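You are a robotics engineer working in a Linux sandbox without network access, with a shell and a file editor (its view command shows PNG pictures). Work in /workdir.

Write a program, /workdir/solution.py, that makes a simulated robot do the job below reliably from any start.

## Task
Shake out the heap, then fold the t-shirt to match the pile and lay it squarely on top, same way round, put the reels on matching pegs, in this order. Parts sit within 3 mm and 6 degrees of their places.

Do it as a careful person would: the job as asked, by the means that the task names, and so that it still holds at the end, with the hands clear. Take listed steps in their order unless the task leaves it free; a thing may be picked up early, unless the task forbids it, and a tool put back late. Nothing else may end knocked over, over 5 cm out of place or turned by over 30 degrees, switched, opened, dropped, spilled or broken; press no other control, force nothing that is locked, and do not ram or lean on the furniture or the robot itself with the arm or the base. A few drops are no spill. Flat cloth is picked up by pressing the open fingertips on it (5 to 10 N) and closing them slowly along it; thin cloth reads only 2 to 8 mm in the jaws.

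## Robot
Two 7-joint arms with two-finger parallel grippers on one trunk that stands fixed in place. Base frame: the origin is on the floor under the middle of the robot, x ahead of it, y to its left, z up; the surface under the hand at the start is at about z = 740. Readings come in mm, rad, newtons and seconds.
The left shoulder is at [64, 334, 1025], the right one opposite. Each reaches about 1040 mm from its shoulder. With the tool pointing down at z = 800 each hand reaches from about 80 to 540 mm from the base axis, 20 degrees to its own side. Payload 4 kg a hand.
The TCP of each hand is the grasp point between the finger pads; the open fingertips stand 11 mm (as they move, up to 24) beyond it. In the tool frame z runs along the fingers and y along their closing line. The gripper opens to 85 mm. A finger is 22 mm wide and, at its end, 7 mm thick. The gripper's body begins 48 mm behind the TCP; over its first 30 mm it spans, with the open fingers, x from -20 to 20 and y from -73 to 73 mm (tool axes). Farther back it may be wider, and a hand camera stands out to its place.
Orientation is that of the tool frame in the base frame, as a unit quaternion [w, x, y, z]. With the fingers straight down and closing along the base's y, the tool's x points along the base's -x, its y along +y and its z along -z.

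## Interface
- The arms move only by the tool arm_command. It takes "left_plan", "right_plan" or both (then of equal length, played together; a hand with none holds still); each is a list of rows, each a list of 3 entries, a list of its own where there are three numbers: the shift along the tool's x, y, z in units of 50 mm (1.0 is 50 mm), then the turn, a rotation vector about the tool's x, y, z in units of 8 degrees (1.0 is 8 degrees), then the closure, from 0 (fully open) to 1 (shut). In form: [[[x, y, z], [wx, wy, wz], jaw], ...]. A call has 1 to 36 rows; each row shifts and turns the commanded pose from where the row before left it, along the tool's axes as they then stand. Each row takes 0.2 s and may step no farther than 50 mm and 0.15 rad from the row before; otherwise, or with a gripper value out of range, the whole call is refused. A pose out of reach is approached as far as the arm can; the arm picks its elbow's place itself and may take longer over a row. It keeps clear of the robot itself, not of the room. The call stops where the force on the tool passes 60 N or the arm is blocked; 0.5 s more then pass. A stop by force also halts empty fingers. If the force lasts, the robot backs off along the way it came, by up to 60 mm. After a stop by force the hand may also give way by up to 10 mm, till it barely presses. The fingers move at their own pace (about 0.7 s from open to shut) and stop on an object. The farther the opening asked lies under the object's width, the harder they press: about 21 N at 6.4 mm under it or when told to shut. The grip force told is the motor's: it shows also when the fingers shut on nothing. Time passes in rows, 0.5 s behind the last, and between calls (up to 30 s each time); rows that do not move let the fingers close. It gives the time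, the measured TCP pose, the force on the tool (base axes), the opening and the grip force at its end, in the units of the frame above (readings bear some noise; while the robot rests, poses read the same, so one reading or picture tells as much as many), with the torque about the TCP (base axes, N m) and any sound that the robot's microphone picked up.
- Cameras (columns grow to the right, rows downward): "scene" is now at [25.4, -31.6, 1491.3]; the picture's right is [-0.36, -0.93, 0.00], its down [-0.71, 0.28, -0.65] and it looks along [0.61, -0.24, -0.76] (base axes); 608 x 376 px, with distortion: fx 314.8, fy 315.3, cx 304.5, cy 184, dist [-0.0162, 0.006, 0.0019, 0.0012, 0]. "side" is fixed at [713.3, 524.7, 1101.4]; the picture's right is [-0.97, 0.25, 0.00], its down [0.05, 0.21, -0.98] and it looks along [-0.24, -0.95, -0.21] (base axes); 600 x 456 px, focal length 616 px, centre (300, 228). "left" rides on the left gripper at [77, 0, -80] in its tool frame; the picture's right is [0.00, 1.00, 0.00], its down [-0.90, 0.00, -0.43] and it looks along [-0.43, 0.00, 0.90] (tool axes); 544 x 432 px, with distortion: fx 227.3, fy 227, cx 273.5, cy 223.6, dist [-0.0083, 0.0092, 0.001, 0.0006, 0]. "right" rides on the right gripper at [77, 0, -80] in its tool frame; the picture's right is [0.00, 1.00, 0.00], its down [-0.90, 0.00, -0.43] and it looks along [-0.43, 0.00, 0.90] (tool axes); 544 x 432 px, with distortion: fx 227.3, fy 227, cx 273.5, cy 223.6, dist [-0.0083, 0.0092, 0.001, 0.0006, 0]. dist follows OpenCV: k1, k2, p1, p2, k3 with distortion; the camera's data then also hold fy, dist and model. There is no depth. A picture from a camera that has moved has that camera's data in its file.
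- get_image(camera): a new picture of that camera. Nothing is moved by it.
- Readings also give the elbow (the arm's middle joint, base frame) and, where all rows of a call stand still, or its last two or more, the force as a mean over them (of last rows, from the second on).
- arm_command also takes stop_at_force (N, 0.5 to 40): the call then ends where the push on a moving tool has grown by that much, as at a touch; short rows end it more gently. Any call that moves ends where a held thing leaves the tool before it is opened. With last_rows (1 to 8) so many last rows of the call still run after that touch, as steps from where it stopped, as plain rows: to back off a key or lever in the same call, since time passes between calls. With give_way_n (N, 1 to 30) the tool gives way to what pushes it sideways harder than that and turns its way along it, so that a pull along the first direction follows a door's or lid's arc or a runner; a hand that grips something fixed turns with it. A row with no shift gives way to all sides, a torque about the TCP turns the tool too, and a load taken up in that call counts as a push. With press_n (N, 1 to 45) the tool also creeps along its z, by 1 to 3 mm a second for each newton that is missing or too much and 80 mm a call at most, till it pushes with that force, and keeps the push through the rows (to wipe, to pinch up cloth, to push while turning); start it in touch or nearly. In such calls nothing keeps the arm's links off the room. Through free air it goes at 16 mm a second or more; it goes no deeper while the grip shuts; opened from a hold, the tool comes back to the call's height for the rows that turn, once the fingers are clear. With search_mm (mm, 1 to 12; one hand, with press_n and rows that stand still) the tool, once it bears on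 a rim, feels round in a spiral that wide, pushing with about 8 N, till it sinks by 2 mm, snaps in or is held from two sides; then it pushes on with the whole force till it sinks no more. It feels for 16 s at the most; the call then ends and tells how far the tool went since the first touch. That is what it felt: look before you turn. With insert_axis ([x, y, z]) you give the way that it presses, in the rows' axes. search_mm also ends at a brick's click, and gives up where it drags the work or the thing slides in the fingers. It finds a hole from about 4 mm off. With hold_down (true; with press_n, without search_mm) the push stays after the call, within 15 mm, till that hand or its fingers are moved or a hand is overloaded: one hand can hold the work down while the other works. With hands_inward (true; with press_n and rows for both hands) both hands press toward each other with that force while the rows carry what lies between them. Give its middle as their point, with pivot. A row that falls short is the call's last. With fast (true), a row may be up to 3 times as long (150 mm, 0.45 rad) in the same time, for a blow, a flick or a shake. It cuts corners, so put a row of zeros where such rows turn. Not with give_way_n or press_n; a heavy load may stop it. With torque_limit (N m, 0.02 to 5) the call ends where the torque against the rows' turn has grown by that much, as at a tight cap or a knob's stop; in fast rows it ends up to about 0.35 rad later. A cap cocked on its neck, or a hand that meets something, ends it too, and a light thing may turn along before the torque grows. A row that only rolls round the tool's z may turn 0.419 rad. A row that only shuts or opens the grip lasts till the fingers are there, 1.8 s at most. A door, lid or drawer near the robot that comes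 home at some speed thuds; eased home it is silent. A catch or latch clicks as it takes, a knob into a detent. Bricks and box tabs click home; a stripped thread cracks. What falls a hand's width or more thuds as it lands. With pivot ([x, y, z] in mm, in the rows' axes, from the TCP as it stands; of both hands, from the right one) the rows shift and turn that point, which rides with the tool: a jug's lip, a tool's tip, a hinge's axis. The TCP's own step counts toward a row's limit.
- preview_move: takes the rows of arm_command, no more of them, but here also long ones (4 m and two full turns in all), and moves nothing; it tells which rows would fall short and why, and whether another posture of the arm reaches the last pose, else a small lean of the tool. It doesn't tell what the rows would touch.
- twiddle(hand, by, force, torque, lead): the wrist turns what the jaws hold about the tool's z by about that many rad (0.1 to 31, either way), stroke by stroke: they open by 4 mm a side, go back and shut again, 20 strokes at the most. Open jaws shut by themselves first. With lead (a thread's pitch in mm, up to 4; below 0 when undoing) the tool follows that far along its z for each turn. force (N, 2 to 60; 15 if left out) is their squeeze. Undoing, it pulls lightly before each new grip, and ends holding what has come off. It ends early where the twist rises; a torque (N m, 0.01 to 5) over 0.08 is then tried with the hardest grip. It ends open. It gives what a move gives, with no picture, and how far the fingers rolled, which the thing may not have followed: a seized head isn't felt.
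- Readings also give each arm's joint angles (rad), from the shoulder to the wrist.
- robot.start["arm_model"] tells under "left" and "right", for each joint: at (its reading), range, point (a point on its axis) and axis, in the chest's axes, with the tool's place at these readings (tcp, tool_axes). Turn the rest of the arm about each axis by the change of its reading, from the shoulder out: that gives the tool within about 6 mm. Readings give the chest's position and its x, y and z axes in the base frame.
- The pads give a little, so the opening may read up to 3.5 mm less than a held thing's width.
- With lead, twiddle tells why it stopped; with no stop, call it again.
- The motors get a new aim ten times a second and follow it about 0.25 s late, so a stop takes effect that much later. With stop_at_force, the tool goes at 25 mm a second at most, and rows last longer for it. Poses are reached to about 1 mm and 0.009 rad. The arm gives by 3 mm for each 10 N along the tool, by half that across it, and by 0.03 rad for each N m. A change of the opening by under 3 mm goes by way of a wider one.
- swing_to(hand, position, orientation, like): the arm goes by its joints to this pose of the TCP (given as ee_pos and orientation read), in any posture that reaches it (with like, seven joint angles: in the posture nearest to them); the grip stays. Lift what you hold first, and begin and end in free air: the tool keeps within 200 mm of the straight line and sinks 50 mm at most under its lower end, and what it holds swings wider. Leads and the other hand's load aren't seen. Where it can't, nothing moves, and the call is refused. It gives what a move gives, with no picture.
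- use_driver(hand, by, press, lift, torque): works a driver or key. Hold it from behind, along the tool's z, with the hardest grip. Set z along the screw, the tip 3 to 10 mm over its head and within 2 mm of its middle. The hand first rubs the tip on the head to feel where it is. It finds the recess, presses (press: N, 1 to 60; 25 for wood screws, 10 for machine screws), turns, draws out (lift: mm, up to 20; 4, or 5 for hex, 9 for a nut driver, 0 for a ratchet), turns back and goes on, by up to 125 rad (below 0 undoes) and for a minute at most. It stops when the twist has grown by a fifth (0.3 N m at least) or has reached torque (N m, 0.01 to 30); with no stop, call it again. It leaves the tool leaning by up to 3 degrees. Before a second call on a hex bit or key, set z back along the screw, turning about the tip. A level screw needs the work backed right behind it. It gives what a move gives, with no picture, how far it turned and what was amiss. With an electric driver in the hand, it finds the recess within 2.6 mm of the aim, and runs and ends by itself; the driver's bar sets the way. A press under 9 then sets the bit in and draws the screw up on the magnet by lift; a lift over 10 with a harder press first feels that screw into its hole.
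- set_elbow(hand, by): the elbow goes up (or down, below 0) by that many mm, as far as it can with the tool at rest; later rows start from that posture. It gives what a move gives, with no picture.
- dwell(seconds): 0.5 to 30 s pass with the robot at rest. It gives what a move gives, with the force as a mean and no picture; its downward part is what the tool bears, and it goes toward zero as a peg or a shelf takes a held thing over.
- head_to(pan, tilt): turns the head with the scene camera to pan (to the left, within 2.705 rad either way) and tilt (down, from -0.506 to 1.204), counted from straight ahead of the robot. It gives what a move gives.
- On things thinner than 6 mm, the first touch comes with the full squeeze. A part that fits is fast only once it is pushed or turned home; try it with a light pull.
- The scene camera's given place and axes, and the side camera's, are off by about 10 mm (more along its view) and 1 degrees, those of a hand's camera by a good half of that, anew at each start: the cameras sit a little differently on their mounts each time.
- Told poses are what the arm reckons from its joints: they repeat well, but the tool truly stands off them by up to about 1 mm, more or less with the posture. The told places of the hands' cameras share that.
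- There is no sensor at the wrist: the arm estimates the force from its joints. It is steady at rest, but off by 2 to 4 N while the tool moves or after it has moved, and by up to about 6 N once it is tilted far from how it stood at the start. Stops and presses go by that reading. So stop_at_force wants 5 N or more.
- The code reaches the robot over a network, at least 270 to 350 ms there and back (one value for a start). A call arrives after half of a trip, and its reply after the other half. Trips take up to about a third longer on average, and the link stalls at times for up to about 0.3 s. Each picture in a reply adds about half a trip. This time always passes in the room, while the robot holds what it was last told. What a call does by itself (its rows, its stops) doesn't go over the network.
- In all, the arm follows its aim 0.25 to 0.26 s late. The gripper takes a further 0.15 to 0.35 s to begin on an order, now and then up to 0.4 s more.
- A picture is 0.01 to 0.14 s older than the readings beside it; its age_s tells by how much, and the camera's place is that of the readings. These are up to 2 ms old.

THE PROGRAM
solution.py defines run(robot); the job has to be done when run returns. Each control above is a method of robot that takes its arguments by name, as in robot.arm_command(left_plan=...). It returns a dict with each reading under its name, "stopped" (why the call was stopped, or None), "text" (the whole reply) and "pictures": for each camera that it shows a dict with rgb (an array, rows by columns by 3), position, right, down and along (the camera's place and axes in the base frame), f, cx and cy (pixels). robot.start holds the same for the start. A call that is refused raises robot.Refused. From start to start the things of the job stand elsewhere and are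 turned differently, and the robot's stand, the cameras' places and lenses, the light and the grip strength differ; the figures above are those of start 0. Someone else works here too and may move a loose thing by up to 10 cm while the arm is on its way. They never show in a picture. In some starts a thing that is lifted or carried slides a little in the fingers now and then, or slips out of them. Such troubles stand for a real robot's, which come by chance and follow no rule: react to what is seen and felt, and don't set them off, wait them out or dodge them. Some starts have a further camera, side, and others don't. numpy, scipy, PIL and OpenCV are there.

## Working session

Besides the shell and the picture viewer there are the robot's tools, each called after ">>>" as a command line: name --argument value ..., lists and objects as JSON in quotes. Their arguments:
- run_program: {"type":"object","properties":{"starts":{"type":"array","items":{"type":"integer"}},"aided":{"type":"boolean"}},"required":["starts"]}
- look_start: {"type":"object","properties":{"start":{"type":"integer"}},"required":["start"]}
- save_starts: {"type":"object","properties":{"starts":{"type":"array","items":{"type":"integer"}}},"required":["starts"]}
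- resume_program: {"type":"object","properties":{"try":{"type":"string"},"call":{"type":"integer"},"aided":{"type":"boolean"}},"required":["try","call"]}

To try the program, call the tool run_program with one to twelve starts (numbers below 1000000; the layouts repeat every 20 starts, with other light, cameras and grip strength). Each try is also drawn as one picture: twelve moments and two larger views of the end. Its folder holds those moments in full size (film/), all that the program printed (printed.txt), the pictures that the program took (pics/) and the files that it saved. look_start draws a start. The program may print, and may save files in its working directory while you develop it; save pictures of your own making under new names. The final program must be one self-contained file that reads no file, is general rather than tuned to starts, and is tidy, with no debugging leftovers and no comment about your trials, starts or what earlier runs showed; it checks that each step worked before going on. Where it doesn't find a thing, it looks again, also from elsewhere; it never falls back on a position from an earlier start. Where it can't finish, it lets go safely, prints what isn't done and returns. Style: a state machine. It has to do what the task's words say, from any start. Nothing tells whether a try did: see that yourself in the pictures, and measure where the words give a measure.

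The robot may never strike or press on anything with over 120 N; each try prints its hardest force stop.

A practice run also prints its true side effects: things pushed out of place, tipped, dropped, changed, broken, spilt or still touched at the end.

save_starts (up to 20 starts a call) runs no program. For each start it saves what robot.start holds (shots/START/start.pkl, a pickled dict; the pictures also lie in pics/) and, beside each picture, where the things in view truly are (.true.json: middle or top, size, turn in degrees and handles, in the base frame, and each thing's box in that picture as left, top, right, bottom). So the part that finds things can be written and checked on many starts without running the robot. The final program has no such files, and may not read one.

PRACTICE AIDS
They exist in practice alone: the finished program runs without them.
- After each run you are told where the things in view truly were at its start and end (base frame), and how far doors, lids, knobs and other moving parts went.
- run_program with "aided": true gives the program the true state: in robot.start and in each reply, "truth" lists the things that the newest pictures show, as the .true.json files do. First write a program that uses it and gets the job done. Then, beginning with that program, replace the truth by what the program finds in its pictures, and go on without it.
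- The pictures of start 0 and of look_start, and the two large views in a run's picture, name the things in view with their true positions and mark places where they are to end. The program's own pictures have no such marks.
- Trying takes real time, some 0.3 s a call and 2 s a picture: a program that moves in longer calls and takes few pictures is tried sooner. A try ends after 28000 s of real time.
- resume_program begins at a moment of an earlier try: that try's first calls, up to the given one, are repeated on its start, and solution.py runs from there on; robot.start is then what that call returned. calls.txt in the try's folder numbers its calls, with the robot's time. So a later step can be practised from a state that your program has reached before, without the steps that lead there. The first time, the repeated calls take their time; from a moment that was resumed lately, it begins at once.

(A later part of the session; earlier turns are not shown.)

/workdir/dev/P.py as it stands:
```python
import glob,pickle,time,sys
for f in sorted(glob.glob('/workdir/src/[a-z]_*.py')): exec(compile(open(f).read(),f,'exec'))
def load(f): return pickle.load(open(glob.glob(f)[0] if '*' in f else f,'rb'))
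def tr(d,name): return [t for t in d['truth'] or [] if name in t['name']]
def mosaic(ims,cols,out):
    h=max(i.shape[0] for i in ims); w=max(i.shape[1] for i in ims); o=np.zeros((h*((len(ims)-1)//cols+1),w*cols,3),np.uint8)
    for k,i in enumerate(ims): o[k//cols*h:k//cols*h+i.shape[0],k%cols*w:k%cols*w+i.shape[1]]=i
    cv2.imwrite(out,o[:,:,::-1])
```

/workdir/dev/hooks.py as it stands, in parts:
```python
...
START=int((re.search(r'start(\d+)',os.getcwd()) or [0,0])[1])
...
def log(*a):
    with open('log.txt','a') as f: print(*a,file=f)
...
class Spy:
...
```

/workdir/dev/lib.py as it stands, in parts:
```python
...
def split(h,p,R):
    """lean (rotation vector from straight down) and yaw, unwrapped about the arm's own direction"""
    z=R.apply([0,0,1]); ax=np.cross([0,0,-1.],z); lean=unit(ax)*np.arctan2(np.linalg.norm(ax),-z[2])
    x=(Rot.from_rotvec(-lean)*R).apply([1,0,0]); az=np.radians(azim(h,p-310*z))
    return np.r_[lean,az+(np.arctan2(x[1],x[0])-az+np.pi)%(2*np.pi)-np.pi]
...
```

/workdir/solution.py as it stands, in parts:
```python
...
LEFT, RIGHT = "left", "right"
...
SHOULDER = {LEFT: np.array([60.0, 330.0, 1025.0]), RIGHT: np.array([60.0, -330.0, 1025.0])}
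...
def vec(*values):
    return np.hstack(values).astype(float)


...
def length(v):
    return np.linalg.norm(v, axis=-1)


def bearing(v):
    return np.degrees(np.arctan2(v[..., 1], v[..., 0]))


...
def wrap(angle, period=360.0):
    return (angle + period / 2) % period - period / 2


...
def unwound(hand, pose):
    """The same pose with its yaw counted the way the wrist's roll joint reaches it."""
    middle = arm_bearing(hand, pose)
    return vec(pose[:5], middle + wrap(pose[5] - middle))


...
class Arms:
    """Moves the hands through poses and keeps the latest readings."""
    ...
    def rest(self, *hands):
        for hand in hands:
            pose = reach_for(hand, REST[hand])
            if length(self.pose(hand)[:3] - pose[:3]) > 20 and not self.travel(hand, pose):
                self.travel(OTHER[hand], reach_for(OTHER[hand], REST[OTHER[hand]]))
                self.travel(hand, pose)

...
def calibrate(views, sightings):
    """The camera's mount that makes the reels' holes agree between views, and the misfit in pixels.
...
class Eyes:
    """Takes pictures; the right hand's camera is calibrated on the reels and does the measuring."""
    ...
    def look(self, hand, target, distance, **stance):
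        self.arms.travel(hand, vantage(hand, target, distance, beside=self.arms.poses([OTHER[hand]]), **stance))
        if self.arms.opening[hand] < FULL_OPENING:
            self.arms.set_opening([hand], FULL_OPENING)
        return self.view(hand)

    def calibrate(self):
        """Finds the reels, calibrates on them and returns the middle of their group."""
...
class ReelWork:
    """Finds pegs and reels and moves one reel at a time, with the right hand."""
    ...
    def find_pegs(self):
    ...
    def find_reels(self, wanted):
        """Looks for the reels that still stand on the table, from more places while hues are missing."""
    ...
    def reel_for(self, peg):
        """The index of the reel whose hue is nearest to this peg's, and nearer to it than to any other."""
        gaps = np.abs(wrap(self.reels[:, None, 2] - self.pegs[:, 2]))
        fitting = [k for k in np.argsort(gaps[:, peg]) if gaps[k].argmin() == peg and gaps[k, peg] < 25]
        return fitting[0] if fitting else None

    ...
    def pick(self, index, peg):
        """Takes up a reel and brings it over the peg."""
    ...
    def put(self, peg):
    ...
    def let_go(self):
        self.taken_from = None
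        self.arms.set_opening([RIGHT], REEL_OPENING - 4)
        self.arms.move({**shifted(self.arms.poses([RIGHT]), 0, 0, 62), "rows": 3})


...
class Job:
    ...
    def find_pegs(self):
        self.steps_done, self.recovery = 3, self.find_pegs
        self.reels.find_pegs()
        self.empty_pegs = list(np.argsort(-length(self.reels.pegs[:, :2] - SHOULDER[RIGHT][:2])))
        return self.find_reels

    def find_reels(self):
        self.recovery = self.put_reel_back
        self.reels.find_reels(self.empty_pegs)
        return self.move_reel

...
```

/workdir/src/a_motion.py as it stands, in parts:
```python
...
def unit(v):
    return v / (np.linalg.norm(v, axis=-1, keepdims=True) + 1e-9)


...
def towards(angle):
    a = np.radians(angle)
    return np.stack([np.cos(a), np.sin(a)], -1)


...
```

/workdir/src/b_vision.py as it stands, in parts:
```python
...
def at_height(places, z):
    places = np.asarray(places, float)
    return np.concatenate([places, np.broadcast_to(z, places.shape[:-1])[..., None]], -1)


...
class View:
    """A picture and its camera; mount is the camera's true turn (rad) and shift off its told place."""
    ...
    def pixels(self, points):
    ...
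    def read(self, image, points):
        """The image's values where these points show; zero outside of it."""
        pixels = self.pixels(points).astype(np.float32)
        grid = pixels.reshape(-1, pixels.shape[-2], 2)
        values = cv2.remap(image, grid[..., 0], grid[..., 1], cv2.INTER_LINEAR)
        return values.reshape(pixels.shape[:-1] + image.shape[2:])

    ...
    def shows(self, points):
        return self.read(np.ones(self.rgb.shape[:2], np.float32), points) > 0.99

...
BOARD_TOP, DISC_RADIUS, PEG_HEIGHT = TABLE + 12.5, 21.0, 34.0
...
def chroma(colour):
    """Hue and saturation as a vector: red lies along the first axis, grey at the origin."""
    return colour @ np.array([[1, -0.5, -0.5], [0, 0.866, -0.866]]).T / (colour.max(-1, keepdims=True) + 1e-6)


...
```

View /workdir/v/a.png

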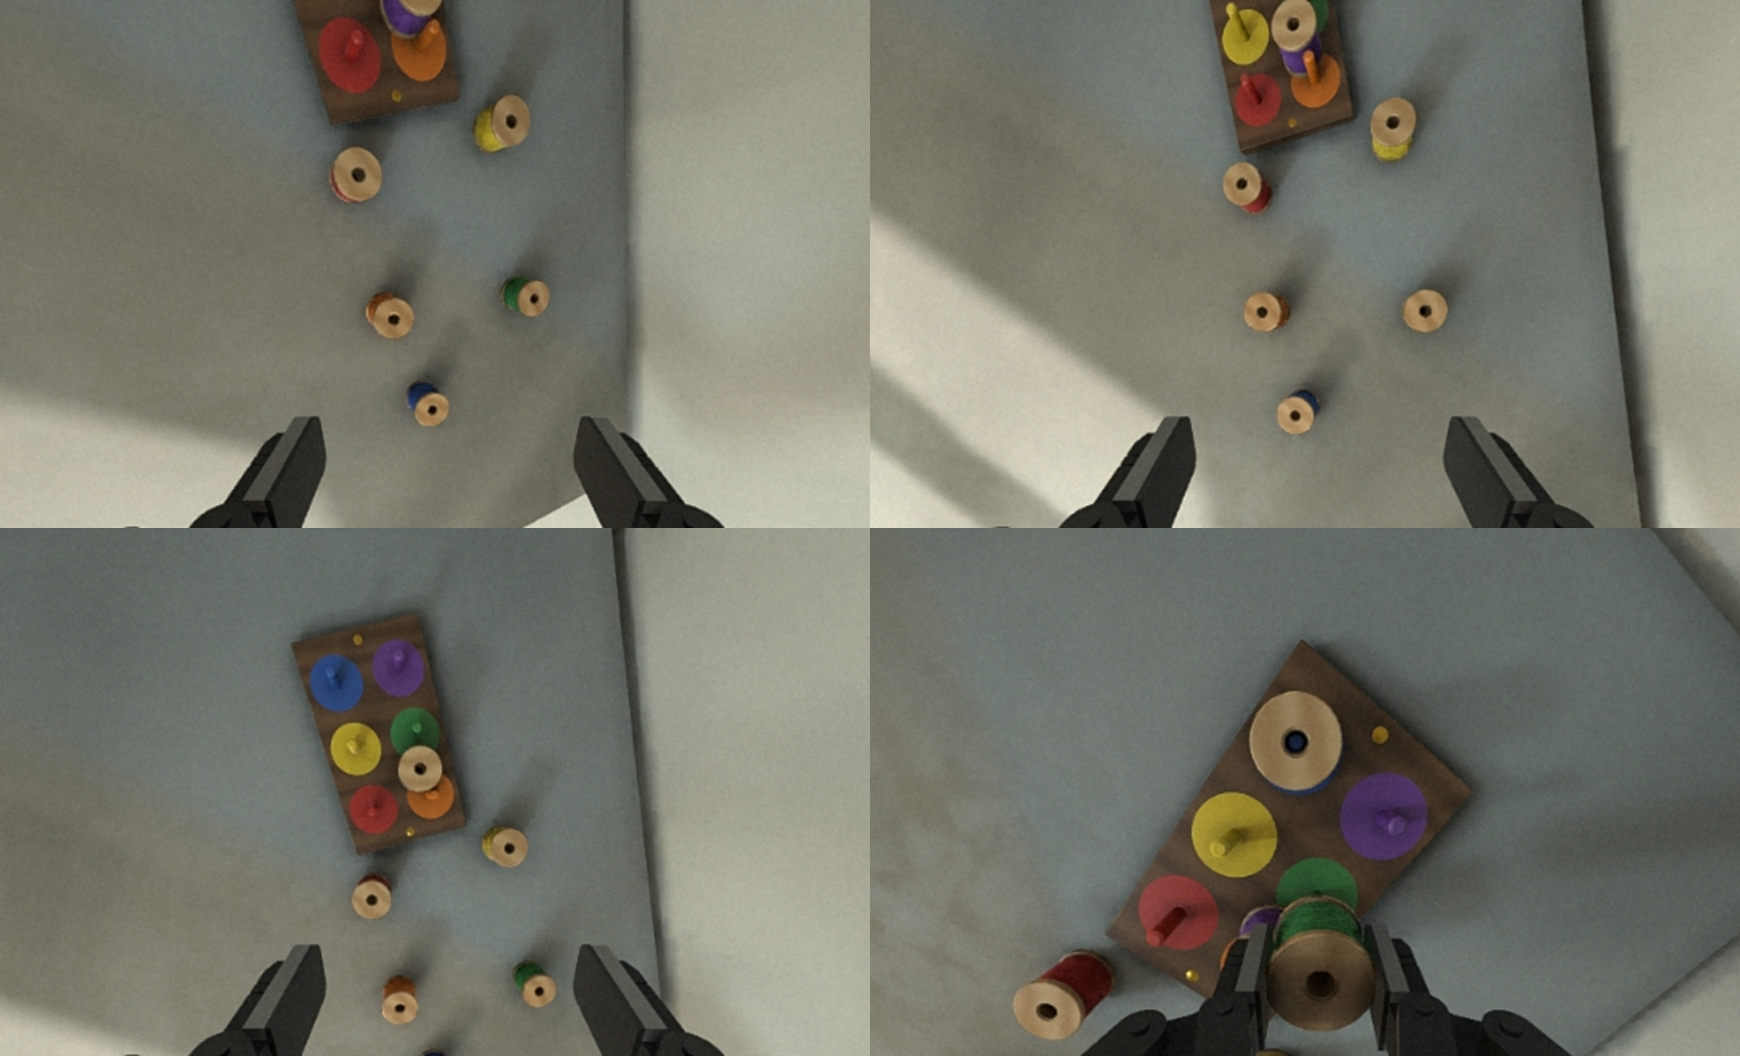

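```bash
cd /workdir; cat > dev/exp13.py <<'E'
def run(robot):
    spy=Spy(robot); spy.cloth=False; a=Arms(spy); e=Eyes(a); a.rest(LEFT)
    mid=e.calibrate(); pickle.dump(e.mounts[RIGHT],open('mount.pkl','wb'))
    w=ReelWork(a,e); w.middle=mid; w.find_pegs(); pickle.dump(w.pegs,open('pegs.pkl','wb')); log('pegs',w.pegs.round(1).tolist())
    todo=list(np.argsort(-length(w.pegs[:,:2]-SHOULDER[RIGHT][:2]))); w.find_reels(todo); rng=np.random.default_rng(START)
    mv=a.move; drop=[None]
    def move(*stops,**k):
        if drop[0] is not None and len(stops)==2 and stops[0].get('rows')==2 and not k:
            f,pace=drop[0]; drop[0]=None; p,q=stops[0][RIGHT],stops[1][RIGHT]; q=unwound(RIGHT,q); p=unwound(RIGHT,p)
            mv(stops[0],{RIGHT:p+(q-p)*f,'pace':(pace,.145)},{RIGHT:q,'open':42,'pace':(pace,.145)}); log('DROPPED',round(f,2),pace); return 'x'
        return mv(*stops,**k)
    a.move=move
    for n,peg in enumerate(todo):
        k=w.reel_for(peg)
        if k is None: log('no reel'); continue
        try:
            if rng.random()<.75: drop[0]=(rng.uniform(0.02,.95),(48,24)[(n+START)%2])
            before={t['name']:t['centre'] for t in spy.truth if 'reel' in t['name']}
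            w.pick(k,peg); w.put(peg)
        except Setback as x:
            drop[0]=None; log('SETBACK',x); w.let_go(); spy.tag='wide'; e.look(RIGHT,vec(640,-450,760),260,yaws=[0])
            T=[t for t in spy.truth if 'reel' in t['name']]
            hue=dict(red=2,orange=22,yellow=46,green=120,blue=-136,purple=-85); name=min(hue,key=lambda c:abs(wrap(hue[c]-w.pegs[peg,2])))
            t=[t for t in T if name in t['name']]; log('LANDED',name,w.pegs[peg,:2].round(),t)
            if t and t[0]['centre'][2]>700:
                c=np.array(t[0]['centre']); out=bearing(c-SHOULDER[RIGHT]); spy.tag='near'+name
                for turn,ln in((-50,(8,18)),(50,(8,-18))): e.look(RIGHT,c+vec(rng.normal(0,6,2),0),110,yaws=[out+turn],lean=ln)
            spy.tag=''
    a.rest(RIGHT)
E
cat src/[a-z]_*.py dev/hooks.py dev/exp13.py > solution.py
```

```text
(no output)
```

>>> run_program --starts '[0,1,2,3,4,5,6,7,8,9,10,11]' --aided true

```text
start 0: the program ran to its end; ended at 235 s after 104 calls; force stops 0; side effects: none; picture: runs/013_start0/film.png
truly, at the start (base frame, mm): mended teal t-shirt middle [557.0, -112.0, 773.0], its own corners (two of the hem, then the upper outer ends) [[459.0, -138.0, 742.0], [550.0, -150.0, 742.0], [630.0, -179.0, 743.0], [516.0, -44.0, 744.0]], the middle of its top edge [659.0, -78.0, 749.0], 22% lying open; blue darning wool reel middle [502.0, -425.0, 758.0], turned -102.0 degrees; green darning wool reel middle [568.0, -550.0, 758.0], turned -92.0 degrees; orange darning wool reel middle [568.0, -418.0, 758.0], turned -93.0 degrees; purple darning wool reel middle [633.0, -549.0, 758.0], turned -72.0 degrees; red darning wool reel middle [646.0, -410.0, 758.0], turned -92.0 degrees; yellow darning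 wool reel middle [625.0, -487.0, 758.0], turned -106.0 degrees
truly, at the end (base frame, mm): mended teal t-shirt middle [557.0, -112.0, 773.0], its own corners (two of the hem, then the upper outer ends) [[459.0, -138.0, 742.0], [550.0, -150.0, 742.0], [630.0, -179.0, 743.0], [516.0, -44.0, 744.0]], the middle of its top edge [659.0, -78.0, 749.0], 22% lying open; blue darning wool reel middle [552.0, -339.0, 758.0], turned -102.0 degrees; green darning wool reel middle [770.0, -476.0, 770.0], turned -89.0 degrees; orange darning wool reel middle [653.0, -459.0, 756.0], turned -103.0 degrees; purple darning wool reel middle [742.0, -552.0, 757.0], turned 0.0 degrees; red darning wool reel middle [700.0, -460.0, 769.0], turned 109.0 degrees; yellow darning wool reel middle [746.0, -434.0, 770.0], turned -107.0 degrees; orange grip ring middle [568.0, 562.0, 750.0], turned -90.0 degrees; folded teal t-shirt middle [426.0, 275.0, 770.0], turned -67.0 degrees; folded teal t-shirt middle [428.0, 285.0, 750.0], turned -70.0 degrees

start 1: the program ran to its end; ended at 246 s after 98 calls; force stops 0; side effects: none; picture: runs/013_start1/film.png
truly, at the start (base frame, mm): mended teal t-shirt middle [563.0, -127.0, 773.0], its own corners (two of the hem, then the upper outer ends) [[661.0, -102.0, 742.0], [570.0, -90.0, 742.0], [490.0, -60.0, 743.0], [604.0, -196.0, 744.0]], the middle of its top edge [461.0, -161.0, 749.0], 22% lying open; blue darning wool reel middle [424.0, -401.0, 758.0], turned -63.0 degrees; green darning wool reel middle [495.0, -527.0, 758.0], turned -101.0 degrees; orange darning wool reel middle [495.0, -420.0, 758.0], turned -69.0 degrees; purple darning wool reel middle [686.0, -569.0, 758.0], turned -106.0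 degrees; red darning wool reel middle [559.0, -434.0, 758.0], turned -112.0 degrees; yellow darning wool reel middle [638.0, -421.0, 758.0], turned -108.0 degrees; folded teal t-shirt middle [437.0, 274.0, 770.0], turned -86.0 degrees; folded teal t-shirt middle [443.0, 280.0, 750.0], turned -89.0 degrees
truly, at the end (base frame, mm): mended teal t-shirt middle [563.0, -127.0, 773.0], its own corners (two of the hem, then the upper outer ends) [[661.0, -102.0, 742.0], [570.0, -90.0, 742.0], [490.0, -60.0, 743.0], [604.0, -196.0, 744.0]], the middle of its top edge [461.0, -161.0, 749.0], 22% lying open; blue darning wool reel middle [822.0, -424.0, 770.0], turned -49.0 degrees; green darning wool reel middle [590.0, -489.0, 758.0], turned -94.0 degrees; orange darning wool reel middle [614.0, -448.0, 758.0], turned -49.0 degrees; purple darning wool reel middle [688.0, -541.0, 757.0], turned -179.0 degrees; red darning wool reel middle [719.0, -423.0, 770.0], turned -109.0 degrees; yellow darning wool reel middle [770.0, -423.0, 770.0], turned -102.0 degrees; folded teal t-shirt middle [437.0, 274.0, 770.0], turned -86.0 degrees; folded teal t-shirt middle [443.0, 280.0, 750.0], turned -89.0 degrees

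start 2: the program ran to its end; ended at 253 s after 109 calls; force stops 0; side effects: none; picture: runs/013_start2/film.png
truly, at the start (base frame, mm): mended teal t-shirt middle [563.0, -127.0, 773.0], its own corners (two of the hem, then the upper outer ends) [[661.0, -102.0, 742.0], [570.0, -90.0, 742.0], [490.0, -60.0, 743.0], [604.0, -196.0, 744.0]], the middle of its top edge [461.0, -161.0, 749.0], 22% lying open; blue darning wool reel middle [505.0, -396.0, 758.0], turned -80.0 degrees; green darning wool reel middle [512.0, -489.0, 758.0], turned -51.0 degrees; orange darning wool reel middle [569.0, -403.0, 758.0], turned -104.0 degrees; purple darning wool reel middle [656.0, -566.0, 758.0], turned -67.0 degrees; red darning wool reel middle [633.0, -426.0, 758.0], turned -87.0 degrees; yellow darning wool reel middle [724.0, -553.0, 758.0], turned -88.0 degrees
truly, at the end (base frame, mm): mended teal t-shirt middle [563.0, -127.0, 773.0], its own corners (two of the hem, then the upper outer ends) [[661.0, -102.0, 742.0], [570.0, -90.0, 742.0], [490.0, -60.0, 743.0], [604.0, -196.0, 744.0]], the middle of its top edge [461.0, -161.0, 749.0], 22% lying open; blue darning wool reel middle [563.0, -395.0, 794.0], turned -70.0 degrees; green darning wool reel middle [306.0, -612.0, 757.0], turned 25.0 degrees; orange darning wool reel middle [570.0, -402.0, 758.0], turned -105.0 degrees; purple darning wool reel middle [836.0, -550.0, 757.0], turned 21.0 degrees; red darning wool reel middle [719.0, -423.0, 770.0], turned -103.0 degrees; yellow darning wool reel middle [742.0, -497.0, 770.0], turned -103.0 degrees; black pressure disc middle [485.0, 565.0, 747.0], turned -90.0 degrees; orange grip ring middle [568.0, 562.0, 750.0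], turned -90.0 degrees; folded teal t-shirt middle [545.0, 290.0, 770.0], turned -93.0 degrees; folded teal t-shirt middle [551.0, 295.0, 750.0], turned -96.0 degrees; dark green screw cap middle [620.0, 630.0, 762.0], turned -90.0 degrees

start 3: the program ran to its end; ended at 270 s after 113 calls; force stops 0; side effects: none; picture: runs/013_start3/film.png
truly, at the start (base frame, mm): mended teal t-shirt middle [557.0, -112.0, 773.0], its own corners (two of the hem, then the upper outer ends) [[459.0, -138.0, 742.0], [550.0, -150.0, 742.0], [630.0, -179.0, 743.0], [516.0, -44.0, 744.0]], the middle of its top edge [659.0, -78.0, 749.0], 22% lying open; blue darning wool reel middle [469.0, -415.0, 758.0], turned -122.0 degrees; green darning wool reel middle [522.0, -476.0, 758.0], turned -91.0 degrees; orange darning wool reel middle [540.0, -415.0, 758.0], turned -123.0 degrees; purple darning wool reel middle [663.0, -536.0, 758.0], turned -98.0 degrees; red darning wool reel middle [620.0, -413.0, 758.0], turned -96.0 degrees; yellow darning wool reel middle [736.0, -554.0, 758.0], turned -70.0 degrees; folded teal t-shirt middle [496.0, 260.0, 770.0], turned -97.0 degrees; folded teal t-shirt middle [501.0, 265.0, 750.0], turned -100.0 degrees
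truly, at the end (base frame, mm): mended teal t-shirt middle [557.0, -112.0, 773.0], its own corners (two of the hem, then the upper outer ends) [[459.0, -138.0, 742.0], [550.0, -150.0, 742.0], [630.0, -179.0, 743.0], [516.0, -44.0, 744.0]], the middle of its top edge [659.0, -78.0, 749.0], 22% lying open; blue darning wool reel middle [594.0, -464.0, 757.0], turned 179.0 degrees; green darning wool reel middle [646.0, -478.0, 757.0], turned -92.0 degrees; orange darning wool reel middle [764.0, -539.0, 758.0], turned 180.0 degrees; purple darning wool reel middle [681.0, -543.0, 757.0], turned -38.0 degrees; red darning wool reel middle [628.0, -412.0, 758.0], turned -97.0 degrees; yellow darning wool reel middle [739.0, -568.0, 758.0], turned -71.0 degrees; folded teal t-shirt middle [496.0, 260.0, 770.0], turned -97.0 degrees; folded teal t-shirt middle [501.0, 265.0, 750.0], turned -100.0 degrees

start 4: the program ran to its end; ended at 232 s after 95 calls; force stops 0; side effects: none; picture: runs/013_start4/film.png
truly, at the start (base frame, mm): mended teal t-shirt middle [557.0, -112.0, 773.0], its own corners (two of the hem, then the upper outer ends) [[459.0, -138.0, 742.0], [550.0, -150.0, 742.0], [630.0, -179.0, 743.0], [516.0, -44.0, 744.0]], the middle of its top edge [659.0, -78.0, 749.0], 22% lying open; blue darning wool reel middle [435.0, -399.0, 758.0], turned -110.0 degrees; green darning wool reel middle [541.0, -550.0, 758.0], turned -61.0 degrees; orange darning wool reel middle [542.0, -403.0, 758.0], turned -71.0 degrees; purple darning wool reel middle [635.0, -544.0, 758.0], turned -111.0 degrees; red darning wool reel middle [630.0, -415.0, 758.0], turned -103.0 degrees; yellow darning wool reel middle [588.0, -480.0,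 758.0], turned -77.0 degrees
truly, at the end (base frame, mm): mended teal t-shirt middle [557.0, -112.0, 773.0], its own corners (two of the hem, then the upper outer ends) [[459.0, -138.0, 742.0], [550.0, -150.0, 742.0], [630.0, -179.0, 743.0], [516.0, -44.0, 744.0]], the middle of its top edge [659.0, -78.0, 749.0], 22% lying open; blue darning wool reel middle [925.0, 124.0, 757.0], turned -102.0 degrees; green darning wool reel middle [628.0, -574.0, 758.0], turned -68.0 degrees; orange darning wool reel middle [718.0, -476.0, 770.0], turned -76.0 degrees; purple darning wool reel middle [823.0, -475.0, 770.0], turned -113.0 degrees; red darning wool reel middle [718.0, -424.0, 770.0], turned -90.0 degrees; yellow darning wool reel middle [770.0, -424.0, 770.0], turned -79.0 degrees; black pressure disc middle [485.0, 565.0, 747.0], turned -90.0 degrees; orange grip ring middle [568.0, 562.0, 750.0], turned -90.0 degrees; folded teal t-shirt middle [436.0, 281.0, 770.0], turned -88.0 degrees; folded teal t-shirt middle [442.0, 286.0, 750.0], turned -91.0 degrees

start 5: the program ran to its end; ended at 230 s after 94 calls; force stops 0; side effects: none; picture: runs/013_start5/film.png
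truly, at the start (base frame, mm): mended teal t-shirt middle [563.0, -128.0, 773.0], its own corners (two of the hem, then the upper outer ends) [[661.0, -102.0, 742.0], [570.0, -90.0, 742.0], [490.0, -61.0, 743.0], [604.0, -196.0, 744.0]], the middle of its top edge [461.0, -162.0, 749.0], 22% lying open; blue darning wool reel middle [465.0, -398.0, 758.0], turned -69.0 degrees; green darning wool reel middle [581.0, -541.0, 758.0], turned -63.0 degrees; orange darning wool reel middle [586.0, -430.0, 758.0], turned -92.0 degrees; purple darning wool reel middle [682.0, -566.0, 758.0], turned -113.0 degrees; red darning wool reel middle [641.0, -408.0, 758.0], turned -80.0 degrees; yellow darning wool reel middle [532.0, -436.0, 758.0], turned -102.0 degrees
truly, at the end (base frame, mm): mended teal t-shirt middle [563.0, -128.0, 773.0], its own corners (two of the hem, then the upper outer ends) [[661.0, -102.0, 742.0], [570.0, -90.0, 742.0], [490.0, -61.0, 743.0], [604.0, -196.0, 744.0]], the middle of its top edge [461.0, -162.0, 749.0], 22% lying open; blue darning wool reel middle [822.0, -423.0, 770.0], turned -64.0 degrees; green darning wool reel middle [621.0, -535.0, 758.0], turned -73.0 degrees; orange darning wool reel middle [718.0, -476.0, 770.0], turned -90.0 degrees; purple darning wool reel middle [822.0, -475.0, 770.0], turned -115.0 degrees; red darning wool reel middle [718.0, -424.0, 770.0], turned -80.0 degrees; yellow darning wool reel middle [773.0, -417.0, 795.0], turned -89.0 degrees; black pressure disc middle [485.0, 565.0, 747.0], turned -90.0 degrees; orange grip ring middle [568.0, 562.0, 750.0], turned -90.0 degrees; dark green screw cap middle [620.0, 630.0, 762.0], turned -90.0 degrees; folded teal t-shirt middle [644.0, 299.0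, 770.0], turned -61.0 degrees; folded teal t-shirt middle [645.0, 307.0, 750.0], turned -64.0 degrees

start 6: the program ran to its end; ended at 235 s after 102 calls; force stops 0; side effects: none; picture: runs/013_start6/film.png
truly, at the start (base frame, mm): mended teal t-shirt middle [563.0, -128.0, 773.0], its own corners (two of the hem, then the upper outer ends) [[661.0, -102.0, 742.0], [570.0, -90.0, 742.0], [490.0, -61.0, 743.0], [604.0, -196.0, 744.0]], the middle of its top edge [461.0, -162.0, 749.0], 22% lying open; blue darning wool reel middle [440.0, -404.0, 758.0], turned -66.0 degrees; green darning wool reel middle [575.0, -545.0, 758.0], turned -113.0 degrees; orange darning wool reel middle [502.0, -404.0, 758.0], turned -103.0 degrees; purple darning wool reel middle [482.0, -475.0, 758.0], turned -124.0 degrees; red darning wool reel middle [587.0, -408.0, 758.0], turned -84.0 degrees; yellow darning wool reel middle [643.0, -520.0, 758.0], turned -84.0 degrees
truly, at the end (base frame, mm): mended teal t-shirt middle [563.0, -128.0, 773.0], its own corners (two of the hem, then the upper outer ends) [[661.0, -102.0, 742.0], [570.0, -90.0, 742.0], [490.0, -61.0, 743.0], [604.0, -196.0, 744.0]], the middle of its top edge [461.0, -162.0, 749.0], 22% lying open; blue darning wool reel middle [553.0, -410.0, 758.0], turned -60.0 degrees; green darning wool reel middle [770.0, -475.0, 770.0], turned -116.0 degrees; orange darning wool reel middle [485.0, -441.0, 757.0], turned 78.0 degrees; purple darning wool reel middle [633.0, -490.0, 758.0], turned -114.0 degrees; red darning wool reel middle [645.0, -456.0, 758.0], turned 5.0 degrees; yellow darning wool reel middle [643.0, -521.0, 758.0], turned -84.0 degrees; black pressure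 disc middle [485.0, 565.0, 747.0], turned -90.0 degrees; green punch barrel middle [515.0, 670.0, 810.0], turned -90.0 degrees; orange grip ring middle [568.0, 562.0, 750.0], turned -90.0 degrees; folded teal t-shirt middle [423.0, 274.0, 770.0], turned -72.0 degrees; folded teal t-shirt middle [426.0, 284.0, 750.0], turned -74.0 degrees; dark green screw cap middle [620.0, 630.0, 762.0], turned -90.0 degrees

start 7: the program ran to its end; ended at 269 s after 109 calls; force stops 0; side effects: reel red is still touched; picture: runs/013_start7/film.png
truly, at the start (base frame, mm): mended teal t-shirt middle [563.0, -127.0, 773.0], its own corners (two of the hem, then the upper outer ends) [[661.0, -102.0, 742.0], [570.0, -90.0, 742.0], [490.0, -60.0, 743.0], [604.0, -196.0, 744.0]], the middle of its top edge [461.0, -161.0, 749.0], 22% lying open; blue darning wool reel middle [495.0, -404.0, 758.0], turned -85.0 degrees; green darning wool reel middle [542.0, -533.0, 758.0], turned -97.0 degrees; orange darning wool reel middle [570.0, -417.0, 758.0], turned -95.0 degrees; purple darning wool reel middle [666.0, -541.0, 758.0], turned -105.0 degrees; red darning wool reel middle [649.0, -427.0, 758.0], turned -93.0 degrees; yellow darning wool reel middle [601.0, -512.0, 758.0], turned -112.0 degrees; folded teal t-shirt middle [441.0, 268.0, 770.0], turned -120.0 degrees; folded teal t-shirt middle [443.0, 272.0, 750.0], turned -122.0 degrees
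truly, at the end (base frame, mm): mended teal t-shirt middle [563.0, -127.0, 773.0], its own corners (two of the hem, then the upper outer ends) [[661.0, -102.0, 742.0], [570.0, -90.0, 742.0], [490.0, -60.0, 743.0], [604.0, -196.0, 744.0]], the middle of its top edge [461.0, -161.0, 749.0], 22% lying open; blue darning wool reel middle [900.0, -310.0, 757.0], turned -11.0 degrees; green darning wool reel middle [651.0, -683.0, 756.0], turned 90.0 degrees; orange darning wool reel middle [760.0, 192.0, 757.0], turned -98.0 degrees; purple darning wool reel middle [780.0, -454.0, 769.0], turned -142.0 degrees; red darning wool reel middle [170.0, -381.0, 753.0], turned -180.0 degrees; yellow darning wool reel middle [524.0, -457.0, 758.0], turned -106.0 degrees; folded teal t-shirt middle [441.0, 268.0, 770.0], turned -120.0 degrees; folded teal t-shirt middle [443.0, 272.0, 750.0], turned -122.0 degrees

start 8: the program ran to its end; ended at 259 s after 114 calls; force stops 0; side effects: none; picture: runs/013_start8/film.png
truly, at the start (base frame, mm): mended teal t-shirt middle [563.0, -127.0, 773.0], its own corners (two of the hem, then the upper outer ends) [[661.0, -102.0, 742.0], [570.0, -90.0, 742.0], [490.0, -60.0, 743.0], [604.0, -196.0, 744.0]], the middle of its top edge [461.0, -161.0, 749.0], 22% lying open; blue darning wool reel middle [460.0, -423.0, 758.0], turned -73.0 degrees; green darning wool reel middle [516.0, -399.0, 758.0], turned -95.0 degrees; orange darning wool reel middle [578.0, -407.0, 758.0], turned -92.0 degrees; purple darning wool reel middle [564.0, -532.0, 758.0], turned -123.0 degrees; red darning wool reel middle [639.0, -405.0, 758.0], turned -104.0 degrees; yellow darning wool reel middle [760.0, -544.0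, 758.0], turned -85.0 degrees
truly, at the end (base frame, mm): mended teal t-shirt middle [563.0, -127.0, 773.0], its own corners (two of the hem, then the upper outer ends) [[661.0, -102.0, 742.0], [570.0, -90.0, 742.0], [490.0, -60.0, 743.0], [604.0, -196.0, 744.0]], the middle of its top edge [461.0, -161.0, 749.0], 22% lying open; blue darning wool reel middle [653.0, -492.0, 756.0], turned -16.0 degrees; green darning wool reel middle [615.0, -435.0, 758.0], turned -106.0 degrees; orange darning wool reel middle [656.0, -451.0, 758.0], turned -55.0 degrees; purple darning wool reel middle [792.0, -461.0, 769.0], turned -123.0 degrees; red darning wool reel middle [641.0, -404.0, 758.0], turned -103.0 degrees; yellow darning wool reel middle [742.0, -458.0, 769.0], turned -62.0 degrees; folded teal t-shirt middle [667.0, 368.0, 770.0], turned -105.0 degrees; folded teal t-shirt middle [671.0, 371.0, 750.0], turned -107.0 degrees

start 9: the program ran to its end; ended at 228 s after 93 calls; force stops 0; side effects: none; picture: runs/013_start9/film.png
truly, at the start (base frame, mm): mended teal t-shirt middle [563.0, -128.0, 773.0], its own corners (two of the hem, then the upper outer ends) [[661.0, -102.0, 742.0], [570.0, -90.0, 742.0], [490.0, -61.0, 743.0], [604.0, -196.0, 744.0]], the middle of its top edge [461.0, -162.0, 749.0], 22% lying open; blue darning wool reel middle [473.0, -409.0, 758.0], turned -95.0 degrees; green darning wool reel middle [520.0, -510.0, 758.0], turned -89.0 degrees; orange darning wool reel middle [572.0, -421.0, 758.0], turned -58.0 degrees; purple darning wool reel middle [619.0, -545.0, 758.0], turned -95.0 degrees; red darning wool reel middle [648.0, -401.0, 758.0], turned -101.0 degrees; yellow darning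 wool reel middle [685.0, -537.0, 758.0], turned -98.0 degrees
truly, at the end (base frame, mm): mended teal t-shirt middle [563.0, -128.0, 773.0], its own corners (two of the hem, then the upper outer ends) [[661.0, -102.0, 742.0], [570.0, -90.0, 742.0], [490.0, -61.0, 743.0], [604.0, -196.0, 744.0]], the middle of its top edge [461.0, -162.0, 749.0], 22% lying open; blue darning wool reel middle [593.0, -328.0, 757.0], turned -146.0 degrees; green darning wool reel middle [770.0, -476.0, 770.0], turned -89.0 degrees; orange darning wool reel middle [719.0, -476.0, 770.0], turned -59.0 degrees; purple darning wool reel middle [822.0, -475.0, 770.0], turned -95.0 degrees; red darning wool reel middle [718.0, -423.0, 770.0], turned -88.0 degrees; yellow darning wool reel middle [706.0, -373.0, 758.0], turned 38.0 degrees; black pressure disc middle [485.0, 565.0, 747.0], turned -90.0 degrees; folded teal t-shirt middle [556.0, 352.0, 770.0], turned -66.0 degrees; orange grip ring middle [568.0, 562.0, 750.0], turned -90.0 degrees; folded teal t-shirt middle [558.0, 363.0, 750.0], turned -69.0 degrees; dark green screw cap middle [620.0, 630.0, 762.0], turned -90.0 degrees

start 10: the program ran to its end; ended at 274 s after 110 calls; force stops 0; side effects: none; picture: runs/013_start10/film.png
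truly, at the start (base frame, mm): mended teal t-shirt middle [557.0, -112.0, 773.0], its own corners (two of the hem, then the upper outer ends) [[459.0, -138.0, 742.0], [550.0, -150.0, 742.0], [630.0, -179.0, 743.0], [516.0, -44.0, 744.0]], the middle of its top edge [659.0, -78.0, 749.0], 22% lying open; blue darning wool reel middle [502.0, -425.0, 758.0], turned -65.0 degrees; green darning wool reel middle [510.0, -515.0, 758.0], turned -91.0 degrees; orange darning wool reel middle [583.0, -423.0, 758.0], turned -100.0 degrees; purple darning wool reel middle [613.0, -542.0, 758.0], turned -89.0 degrees; red darning wool reel middle [636.0, -418.0, 758.0], turned -90.0 degrees; yellow darning wool reel middle [608.0, -488.0, 758.0], turned -84.0 degrees; folded teal t-shirt middle [441.0, 283.0, 770.0], turned -85.0 degrees; folded teal t-shirt middle [447.0, 290.0, 750.0], turned -88.0 degrees
truly, at the end (base frame, mm): mended teal t-shirt middle [557.0, -112.0, 773.0], its own corners (two of the hem, then the upper outer ends) [[459.0, -138.0, 742.0], [550.0, -150.0, 742.0], [630.0, -179.0, 743.0], [516.0, -44.0, 744.0]], the middle of its top edge [659.0, -78.0, 749.0], 22% lying open; blue darning wool reel middle [798.0, -429.0, 769.0], turned 42.0 degrees; green darning wool reel middle [770.0, -476.0, 770.0], turned -91.0 degrees; orange darning wool reel middle [633.0, -509.0, 758.0], turned 8.0 degrees; purple darning wool reel middle [822.0, -476.0, 770.0], turned -88.0 degrees; red darning wool reel middle [643.0, -421.0, 757.0], turned -90.0 degrees; yellow darning wool reel middle [737.0, -434.0, 770.0], turned -81.0 degrees; black pressure disc middle [485.0, 565.0, 747.0], turned -90.0 degrees; orange grip ring middle [568.0, 562.0, 750.0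], turned -90.0 degrees; folded teal t-shirt middle [441.0, 283.0, 770.0], turned -85.0 degrees; folded teal t-shirt middle [447.0, 290.0, 750.0], turned -88.0 degrees

start 11: the program ran to its end; ended at 239 s after 105 calls; force stops 0; side effects: none; picture: runs/013_start11/film.png
truly, at the start (base frame, mm): mended teal t-shirt middle [557.0, -112.0, 773.0], its own corners (two of the hem, then the upper outer ends) [[459.0, -138.0, 742.0], [550.0, -150.0, 742.0], [630.0, -179.0, 743.0], [516.0, -44.0, 744.0]], the middle of its top edge [659.0, -78.0, 749.0], 22% lying open; blue darning wool reel middle [440.0, -406.0, 758.0], turned -105.0 degrees; green darning wool reel middle [510.0, -530.0, 758.0], turned -108.0 degrees; orange darning wool reel middle [536.0, -396.0, 758.0], turned -101.0 degrees; purple darning wool reel middle [562.0, -472.0, 758.0], turned -85.0 degrees; red darning wool reel middle [645.0, -401.0, 758.0], turned -103.0 degrees; yellow darning wool reel middle [657.0, -530.0, 758.0], turned -98.0 degrees
truly, at the end (base frame, mm): mended teal t-shirt middle [557.0, -112.0, 773.0], its own corners (two of the hem, then the upper outer ends) [[459.0, -138.0, 742.0], [550.0, -150.0, 742.0], [630.0, -179.0, 743.0], [516.0, -44.0, 744.0]], the middle of its top edge [659.0, -78.0, 749.0], 22% lying open; blue darning wool reel middle [605.0, -377.0, 757.0], turned -46.0 degrees; green darning wool reel middle [592.0, -467.0, 757.0], turned -146.0 degrees; orange darning wool reel middle [718.0, -476.0, 770.0], turned -90.0 degrees; purple darning wool reel middle [619.0, -423.0, 756.0], turned 50.0 degrees; red darning wool reel middle [646.0, -400.0, 758.0], turned -104.0 degrees; yellow darning wool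 reel middle [770.0, -424.0, 770.0], turned -94.0 degrees; folded teal t-shirt middle [556.0, 329.0, 770.0], turned -110.0 degrees; folded teal t-shirt middle [559.0, 332.0, 750.0], turned -112.0 degrees
```

```bash
cd /workdir/runs; for d in 013_start*; do awk -v d=${d#013_start} '/^DROPPED/{p=$2" "$3} /^LANDED/{print d, p, $0; p="none"}' $d/log.txt; done | sed -E "s/LANDED //; s/\[\{'name.*'centre': //; s/'size.*'yaw'://; s/'tilt':/tilt/; s/, 'foot.*//; s/\.0\b//g" | sort -k3,3 -k2,2 | cut -c1-90; cd ../dev; cat > tmp.py <<'E'
from P import *
ims=[]
for f in sorted(glob.glob('../runs/013_start*/p*_near*.pkl'))[::2]:
    d=load(f); name=f.split('near')[1][:-4]; t=[t for t in tr(d,name) if 'reel' in t['name']]
    if not t or (t[0]['tilt']<5 and t[0]['centre'][2]<760): continue
    v=View(d['pic']); u=v.pixels(np.array(t[0]['centre'])); n=200; s=1.3
    im=cv2.warpAffine(v.rgb,np.array([[s,0,n/2-s*u[0]],[0,s,n/2-s*u[1]]]),(n,n),flags=cv2.INTER_CUBIC)
    cv2.putText(im,f.split('start')[1].split('_')[0]+f" t{t[0]['tilt']}",(3,12),0,0.45,(255,255,0)); ims.append(im)
mosaic(ims,9,'../v/a.png')
E
python3 tmp.py
```

```text
2 0.07 24 blue [ 823. -424.] [562, -394, 794],  -70, tilt 0
6 0.13 24 blue [ 821. -424.] [555, -406, 780],  -75, tilt 48
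2 0.19 24 yellow [ 771. -424.] [742, -497, 770],  -103, tilt 0
3 0.24 24 purple [ 822. -476.] [681, -543, 757],  -38, tilt 90
11 0.28 24 green [ 770. -477.] [592, -467, 757],  -146, tilt 90
5 0.29 24 green [ 770. -475.] [621, -535, 758],  -73, tilt 180
10 0.32 24 red [ 719. -424.] [643, -421, 757],  -90, tilt 90
8 0.37 24 blue [ 823. -424.] [654, -490, 757],  -21, tilt 90
7 0.43 24 green [ 770. -475.] [656, -487, 757],  -91, tilt 90
1 0.44 24 orange [ 717. -475.] [614, -448, 758],  -49, tilt 0
11 0.48 24 purple [ 822. -477.] [600, -441, 757],  -128, tilt 90
7 0.5 24 orange [ 718. -476.] [688, -405, 769],  85, tilt 89
1 0.53 24 green [ 770. -475.] [590, -489, 758],  -94, tilt 180
3 0.57 24 green [ 770. -476.] [690, -476, 770],  -85, tilt 0
8 0.62 24 yellow [ 771. -424.] [742, -458, 769],  -62, tilt 90
0 0.7 24 yellow [ 770. -423.] [744, -432, 770],  -109, tilt 0
10 0.72 24 yellow [ 770. -424.] [737, -434, 770],  -81, tilt 0
10 0.79 24 blue [ 822. -424.] [777, -450, 769],  37, tilt 90
6 0.83 24 red [ 717. -426.] [645, -456, 758],  5, tilt 180
2 0.84 24 red [ 719. -424.] [719, -423, 770],  -103, tilt 0
7 0.85 24 purple [ 822. -474.] [792, -445, 769],  -143, tilt 90
1 0.9 24 purple [ 822. -475.] [688, -541, 757],  -179, tilt 90
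4 0.92 24 red [ 718. -424.] [718, -424, 770],  -90, tilt 0
11 0.93 24 orange [ 718. -476.] [718, -476, 770],  -90, tilt 0
4 0.93 24 blue [ 822. -424.] [925, 124, 757],  -102, tilt 90
0 0.95 24 red [ 718. -423.] [700, -460, 769],  109, tilt 90
0 0.05 48 orange [ 718. -475.] [653, -457, 757],  -103, tilt 90
11 0.14 48 blue [ 822. -425.] [605, -377, 757],  -46, tilt 90
3 0.17 48 blue [ 822. -424.] [594, -464, 757],  179, tilt 90
8 0.19 48 orange [ 719. -476.] [656, -451, 758],  -55, tilt 0
8 0.2 48 green [ 771. -476.] [622, -436, 758],  -92, tilt 0
7 0.25 48 red [ 717. -424.] [170, -381, 753],  -180, tilt 90
0 0.27 48 purple [ 822. -475.] [742, -552, 757],  0, tilt 90
2 0.3 48 purple [ 823. -476.] [836, -550, 757],  21, tilt 90
6 0.34 48 purple [ 822. -476.] [643, -480, 758],  -118, tilt 0
9 0.43 48 yellow [ 771. -424.] [706, -373, 758],  38, tilt 180
9 0.58 48 blue [ 823. -424.] [593, -328, 757],  -146, tilt 90
2 0.64 48 green [ 771. -476.] [306, -612, 757],  25, tilt 90
7 0.78 48 blue [ 821. -422.] [900, -310, 757],  -11, tilt 90
10 0.86 48 orange [ 718. -475.] [633, -509, 758],  8, tilt 180
8 0.94 48 purple [ 823. -476.] [789, -462, 769],  -119, tilt 90
5 0.95 48 yellow [ 770. -423.] [773, -417, 795],  -89, tilt 27
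0 none blue [ 822. -423.] [552, -339, 758],  -102, tilt 0
10 none green [ 770. -476.] [770, -476, 770],  -91, tilt 0
4 none green [ 770. -476.] [628, -574, 758],  -68, tilt 0
2 none orange [ 719. -476.] [570, -402, 758],  -105, tilt 0
3 none orange [ 718. -476.] [764, -539, 758],  180, tilt 180
6 none orange [ 718. -478.] [521, -403, 764],  -98, tilt 48
11 none red [ 718. -424.] [646, -400, 758],  -104, tilt 0
3 none red [ 718. -424.] [628, -412, 758],  -97, tilt 0
8 none red [ 719. -423.] [641, -404, 758],  -103, tilt 0
3 none yellow [ 770. -424.] [737, -564, 758],  -57, tilt 0
6 none yellow [ 769. -425.] [643, -520, 758],  -84, tilt 0
7 none yellow [ 769. -423.] [524, -457, 758],  -106, tilt 0
```

View /workdir/v/a.png

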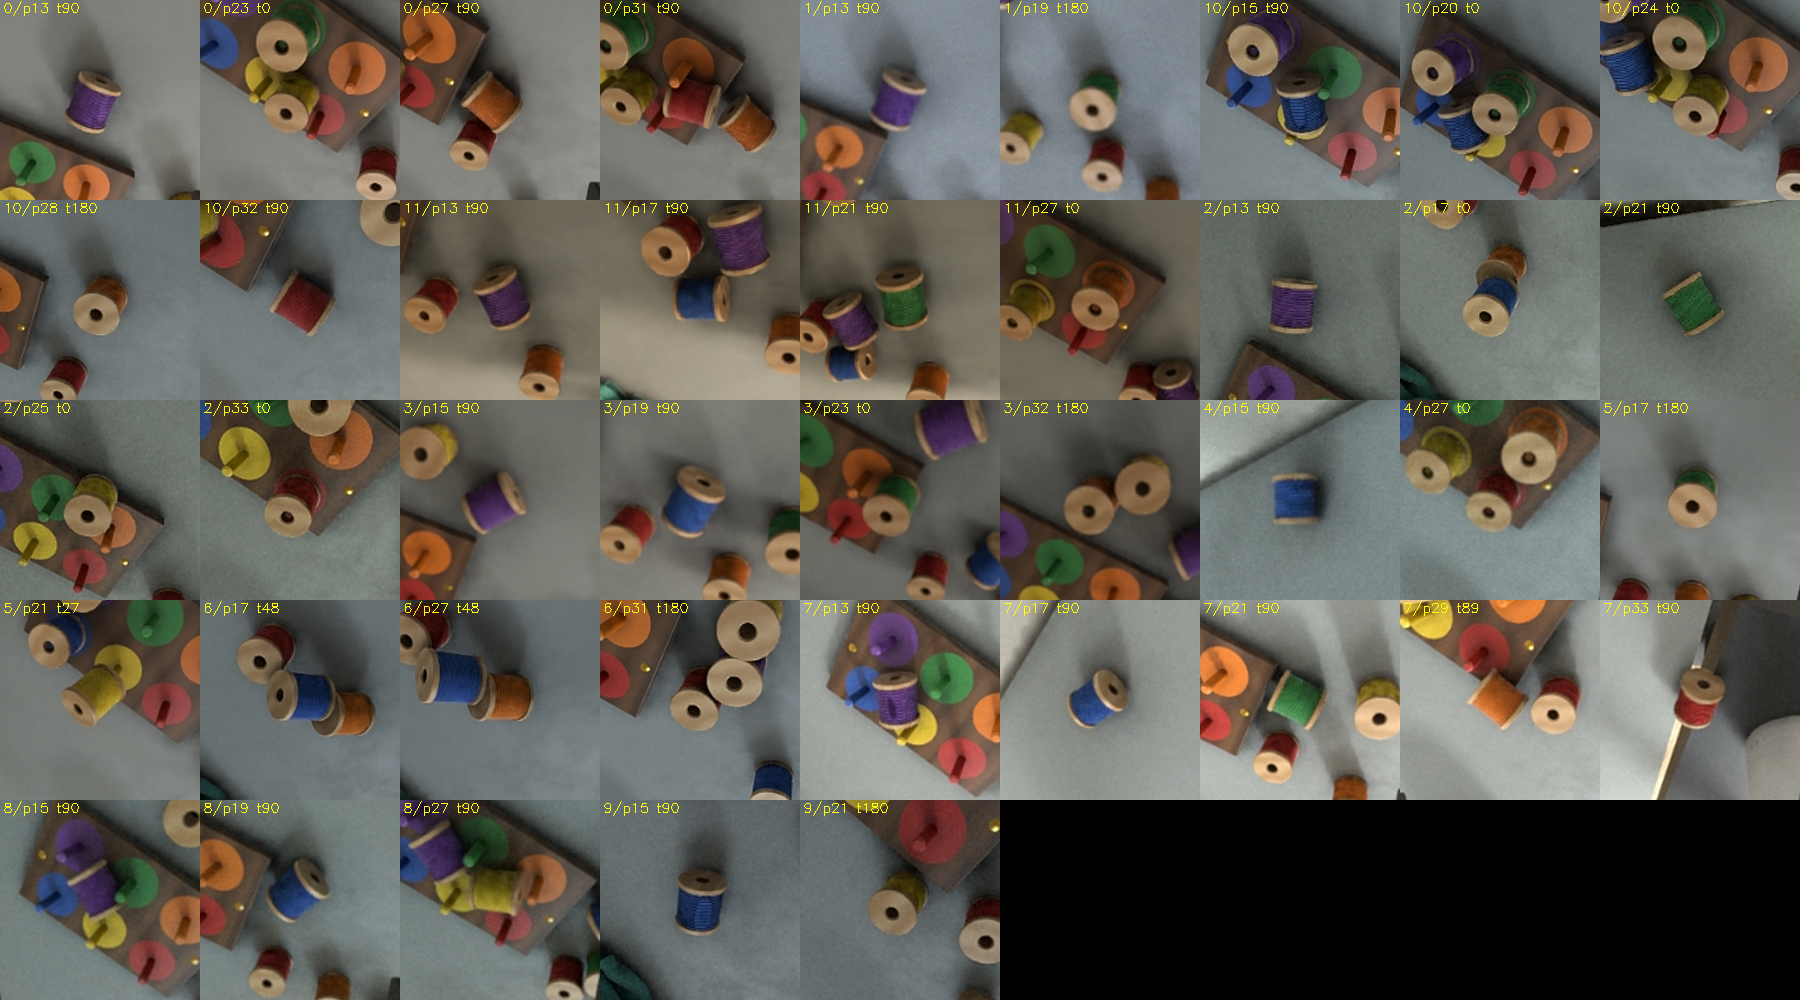

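```bash
cd /workdir/dev; cat > tmp.py <<'E'
from P import *
import os,collections
W=collections.defaultdict(list); F=[]; Fs=[]; B=[];T=[]
for f in sorted(glob.glob('../runs/013_start*/p*_near*.pkl')):
    d=load(f); v=View(d['pic'],load(os.path.dirname(f)+'/mount.pkl')); pegs=load(os.path.dirname(f)+'/pegs.pkl')
    name=f.split('near')[1][:-4]
    for t in tr(d,'reel'):
        c=np.array(t['centre']); n=t['name'].split()[0]
        if not v.shows(np.array([c,c]))[0] or v.pixels(c)[1]>240: continue
        to=unit(v.place-c)
        if t['tilt'] in(89,90,91): W[n].append(v.read(v.colour,c+16*to+np.random.normal(0,2,(8,3))))
        if t['tilt']==0: F.append(v.read(v.colour,at_height(c[:2]+11*towards(np.arange(0,360,45)),c[2]+18)))
    p=pegs[:,:2].mean(0); q=at_height(np.array([p+(26,0),p-(26,0),p+(75,0),p-(75,0)]),BOARD_TOP); B.append(v.read(v.colour,q)[v.shows(q)])
def st(n,x):
    x=np.vstack(x); c=chroma(x); print(n,len(x),'hue',np.percentile(bearing(c),[5,50,95]).round(),'sat',np.percentile(length(c),[5,25,50,95]).round(2),'max',np.percentile(x.max(1),[5,50,95]).round())
for n in W: st(n,W[n])
st('wood',F); st('board',B)
print([load(f)[:,2].round().tolist() for f in glob.glob('../runs/013_start*/pegs.pkl')][:6])
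E
python3 tmp.py
```

```text
purple 464 hue [-91. -86.  30.] sat [0.25 0.4  0.44 0.47] max [ 69. 105. 159.]
orange 48 hue [22. 23. 23.] sat [0.65 0.67 0.68 0.7 ] max [104. 159. 209.]
red 48 hue [-0.  1. 28.] sat [0.35 0.66 0.67 0.73] max [ 77. 114. 174.]
blue 280 hue [-138. -137.   30.] sat [0.21 0.53 0.57 0.6 ] max [ 75. 107. 156.]
green 88 hue [122. 126. 129.] sat [0.42 0.44 0.45 0.47] max [ 63.  84. 131.]
yellow 48 hue [40. 48. 50.] sat [0.53 0.67 0.68 0.71] max [106. 149. 178.]
wood 1816 hue [27. 29. 31.] sat [0.29 0.33 0.36 0.4 ] max [121. 156. 207.]
board 351 hue [-82.  27.  36.] sat [0.29 0.35 0.39 0.53] max [ 53.  90. 157.]
[[21.0, -0.0, 125.0, 47.0, -86.0, -136.0], [23.0, 1.0, 124.0, 47.0, -86.0, -136.0], [22.0, -0.0, 125.0, 48.0, -86.0, -137.0], [23.0, 1.0, 124.0, 48.0, -137.0, -85.0], [22.0, 0.0, 124.0, 47.0, -87.0, -136.0], [0.0, 22.0, 47.0, 124.0, -136.0, -85.0]]
```

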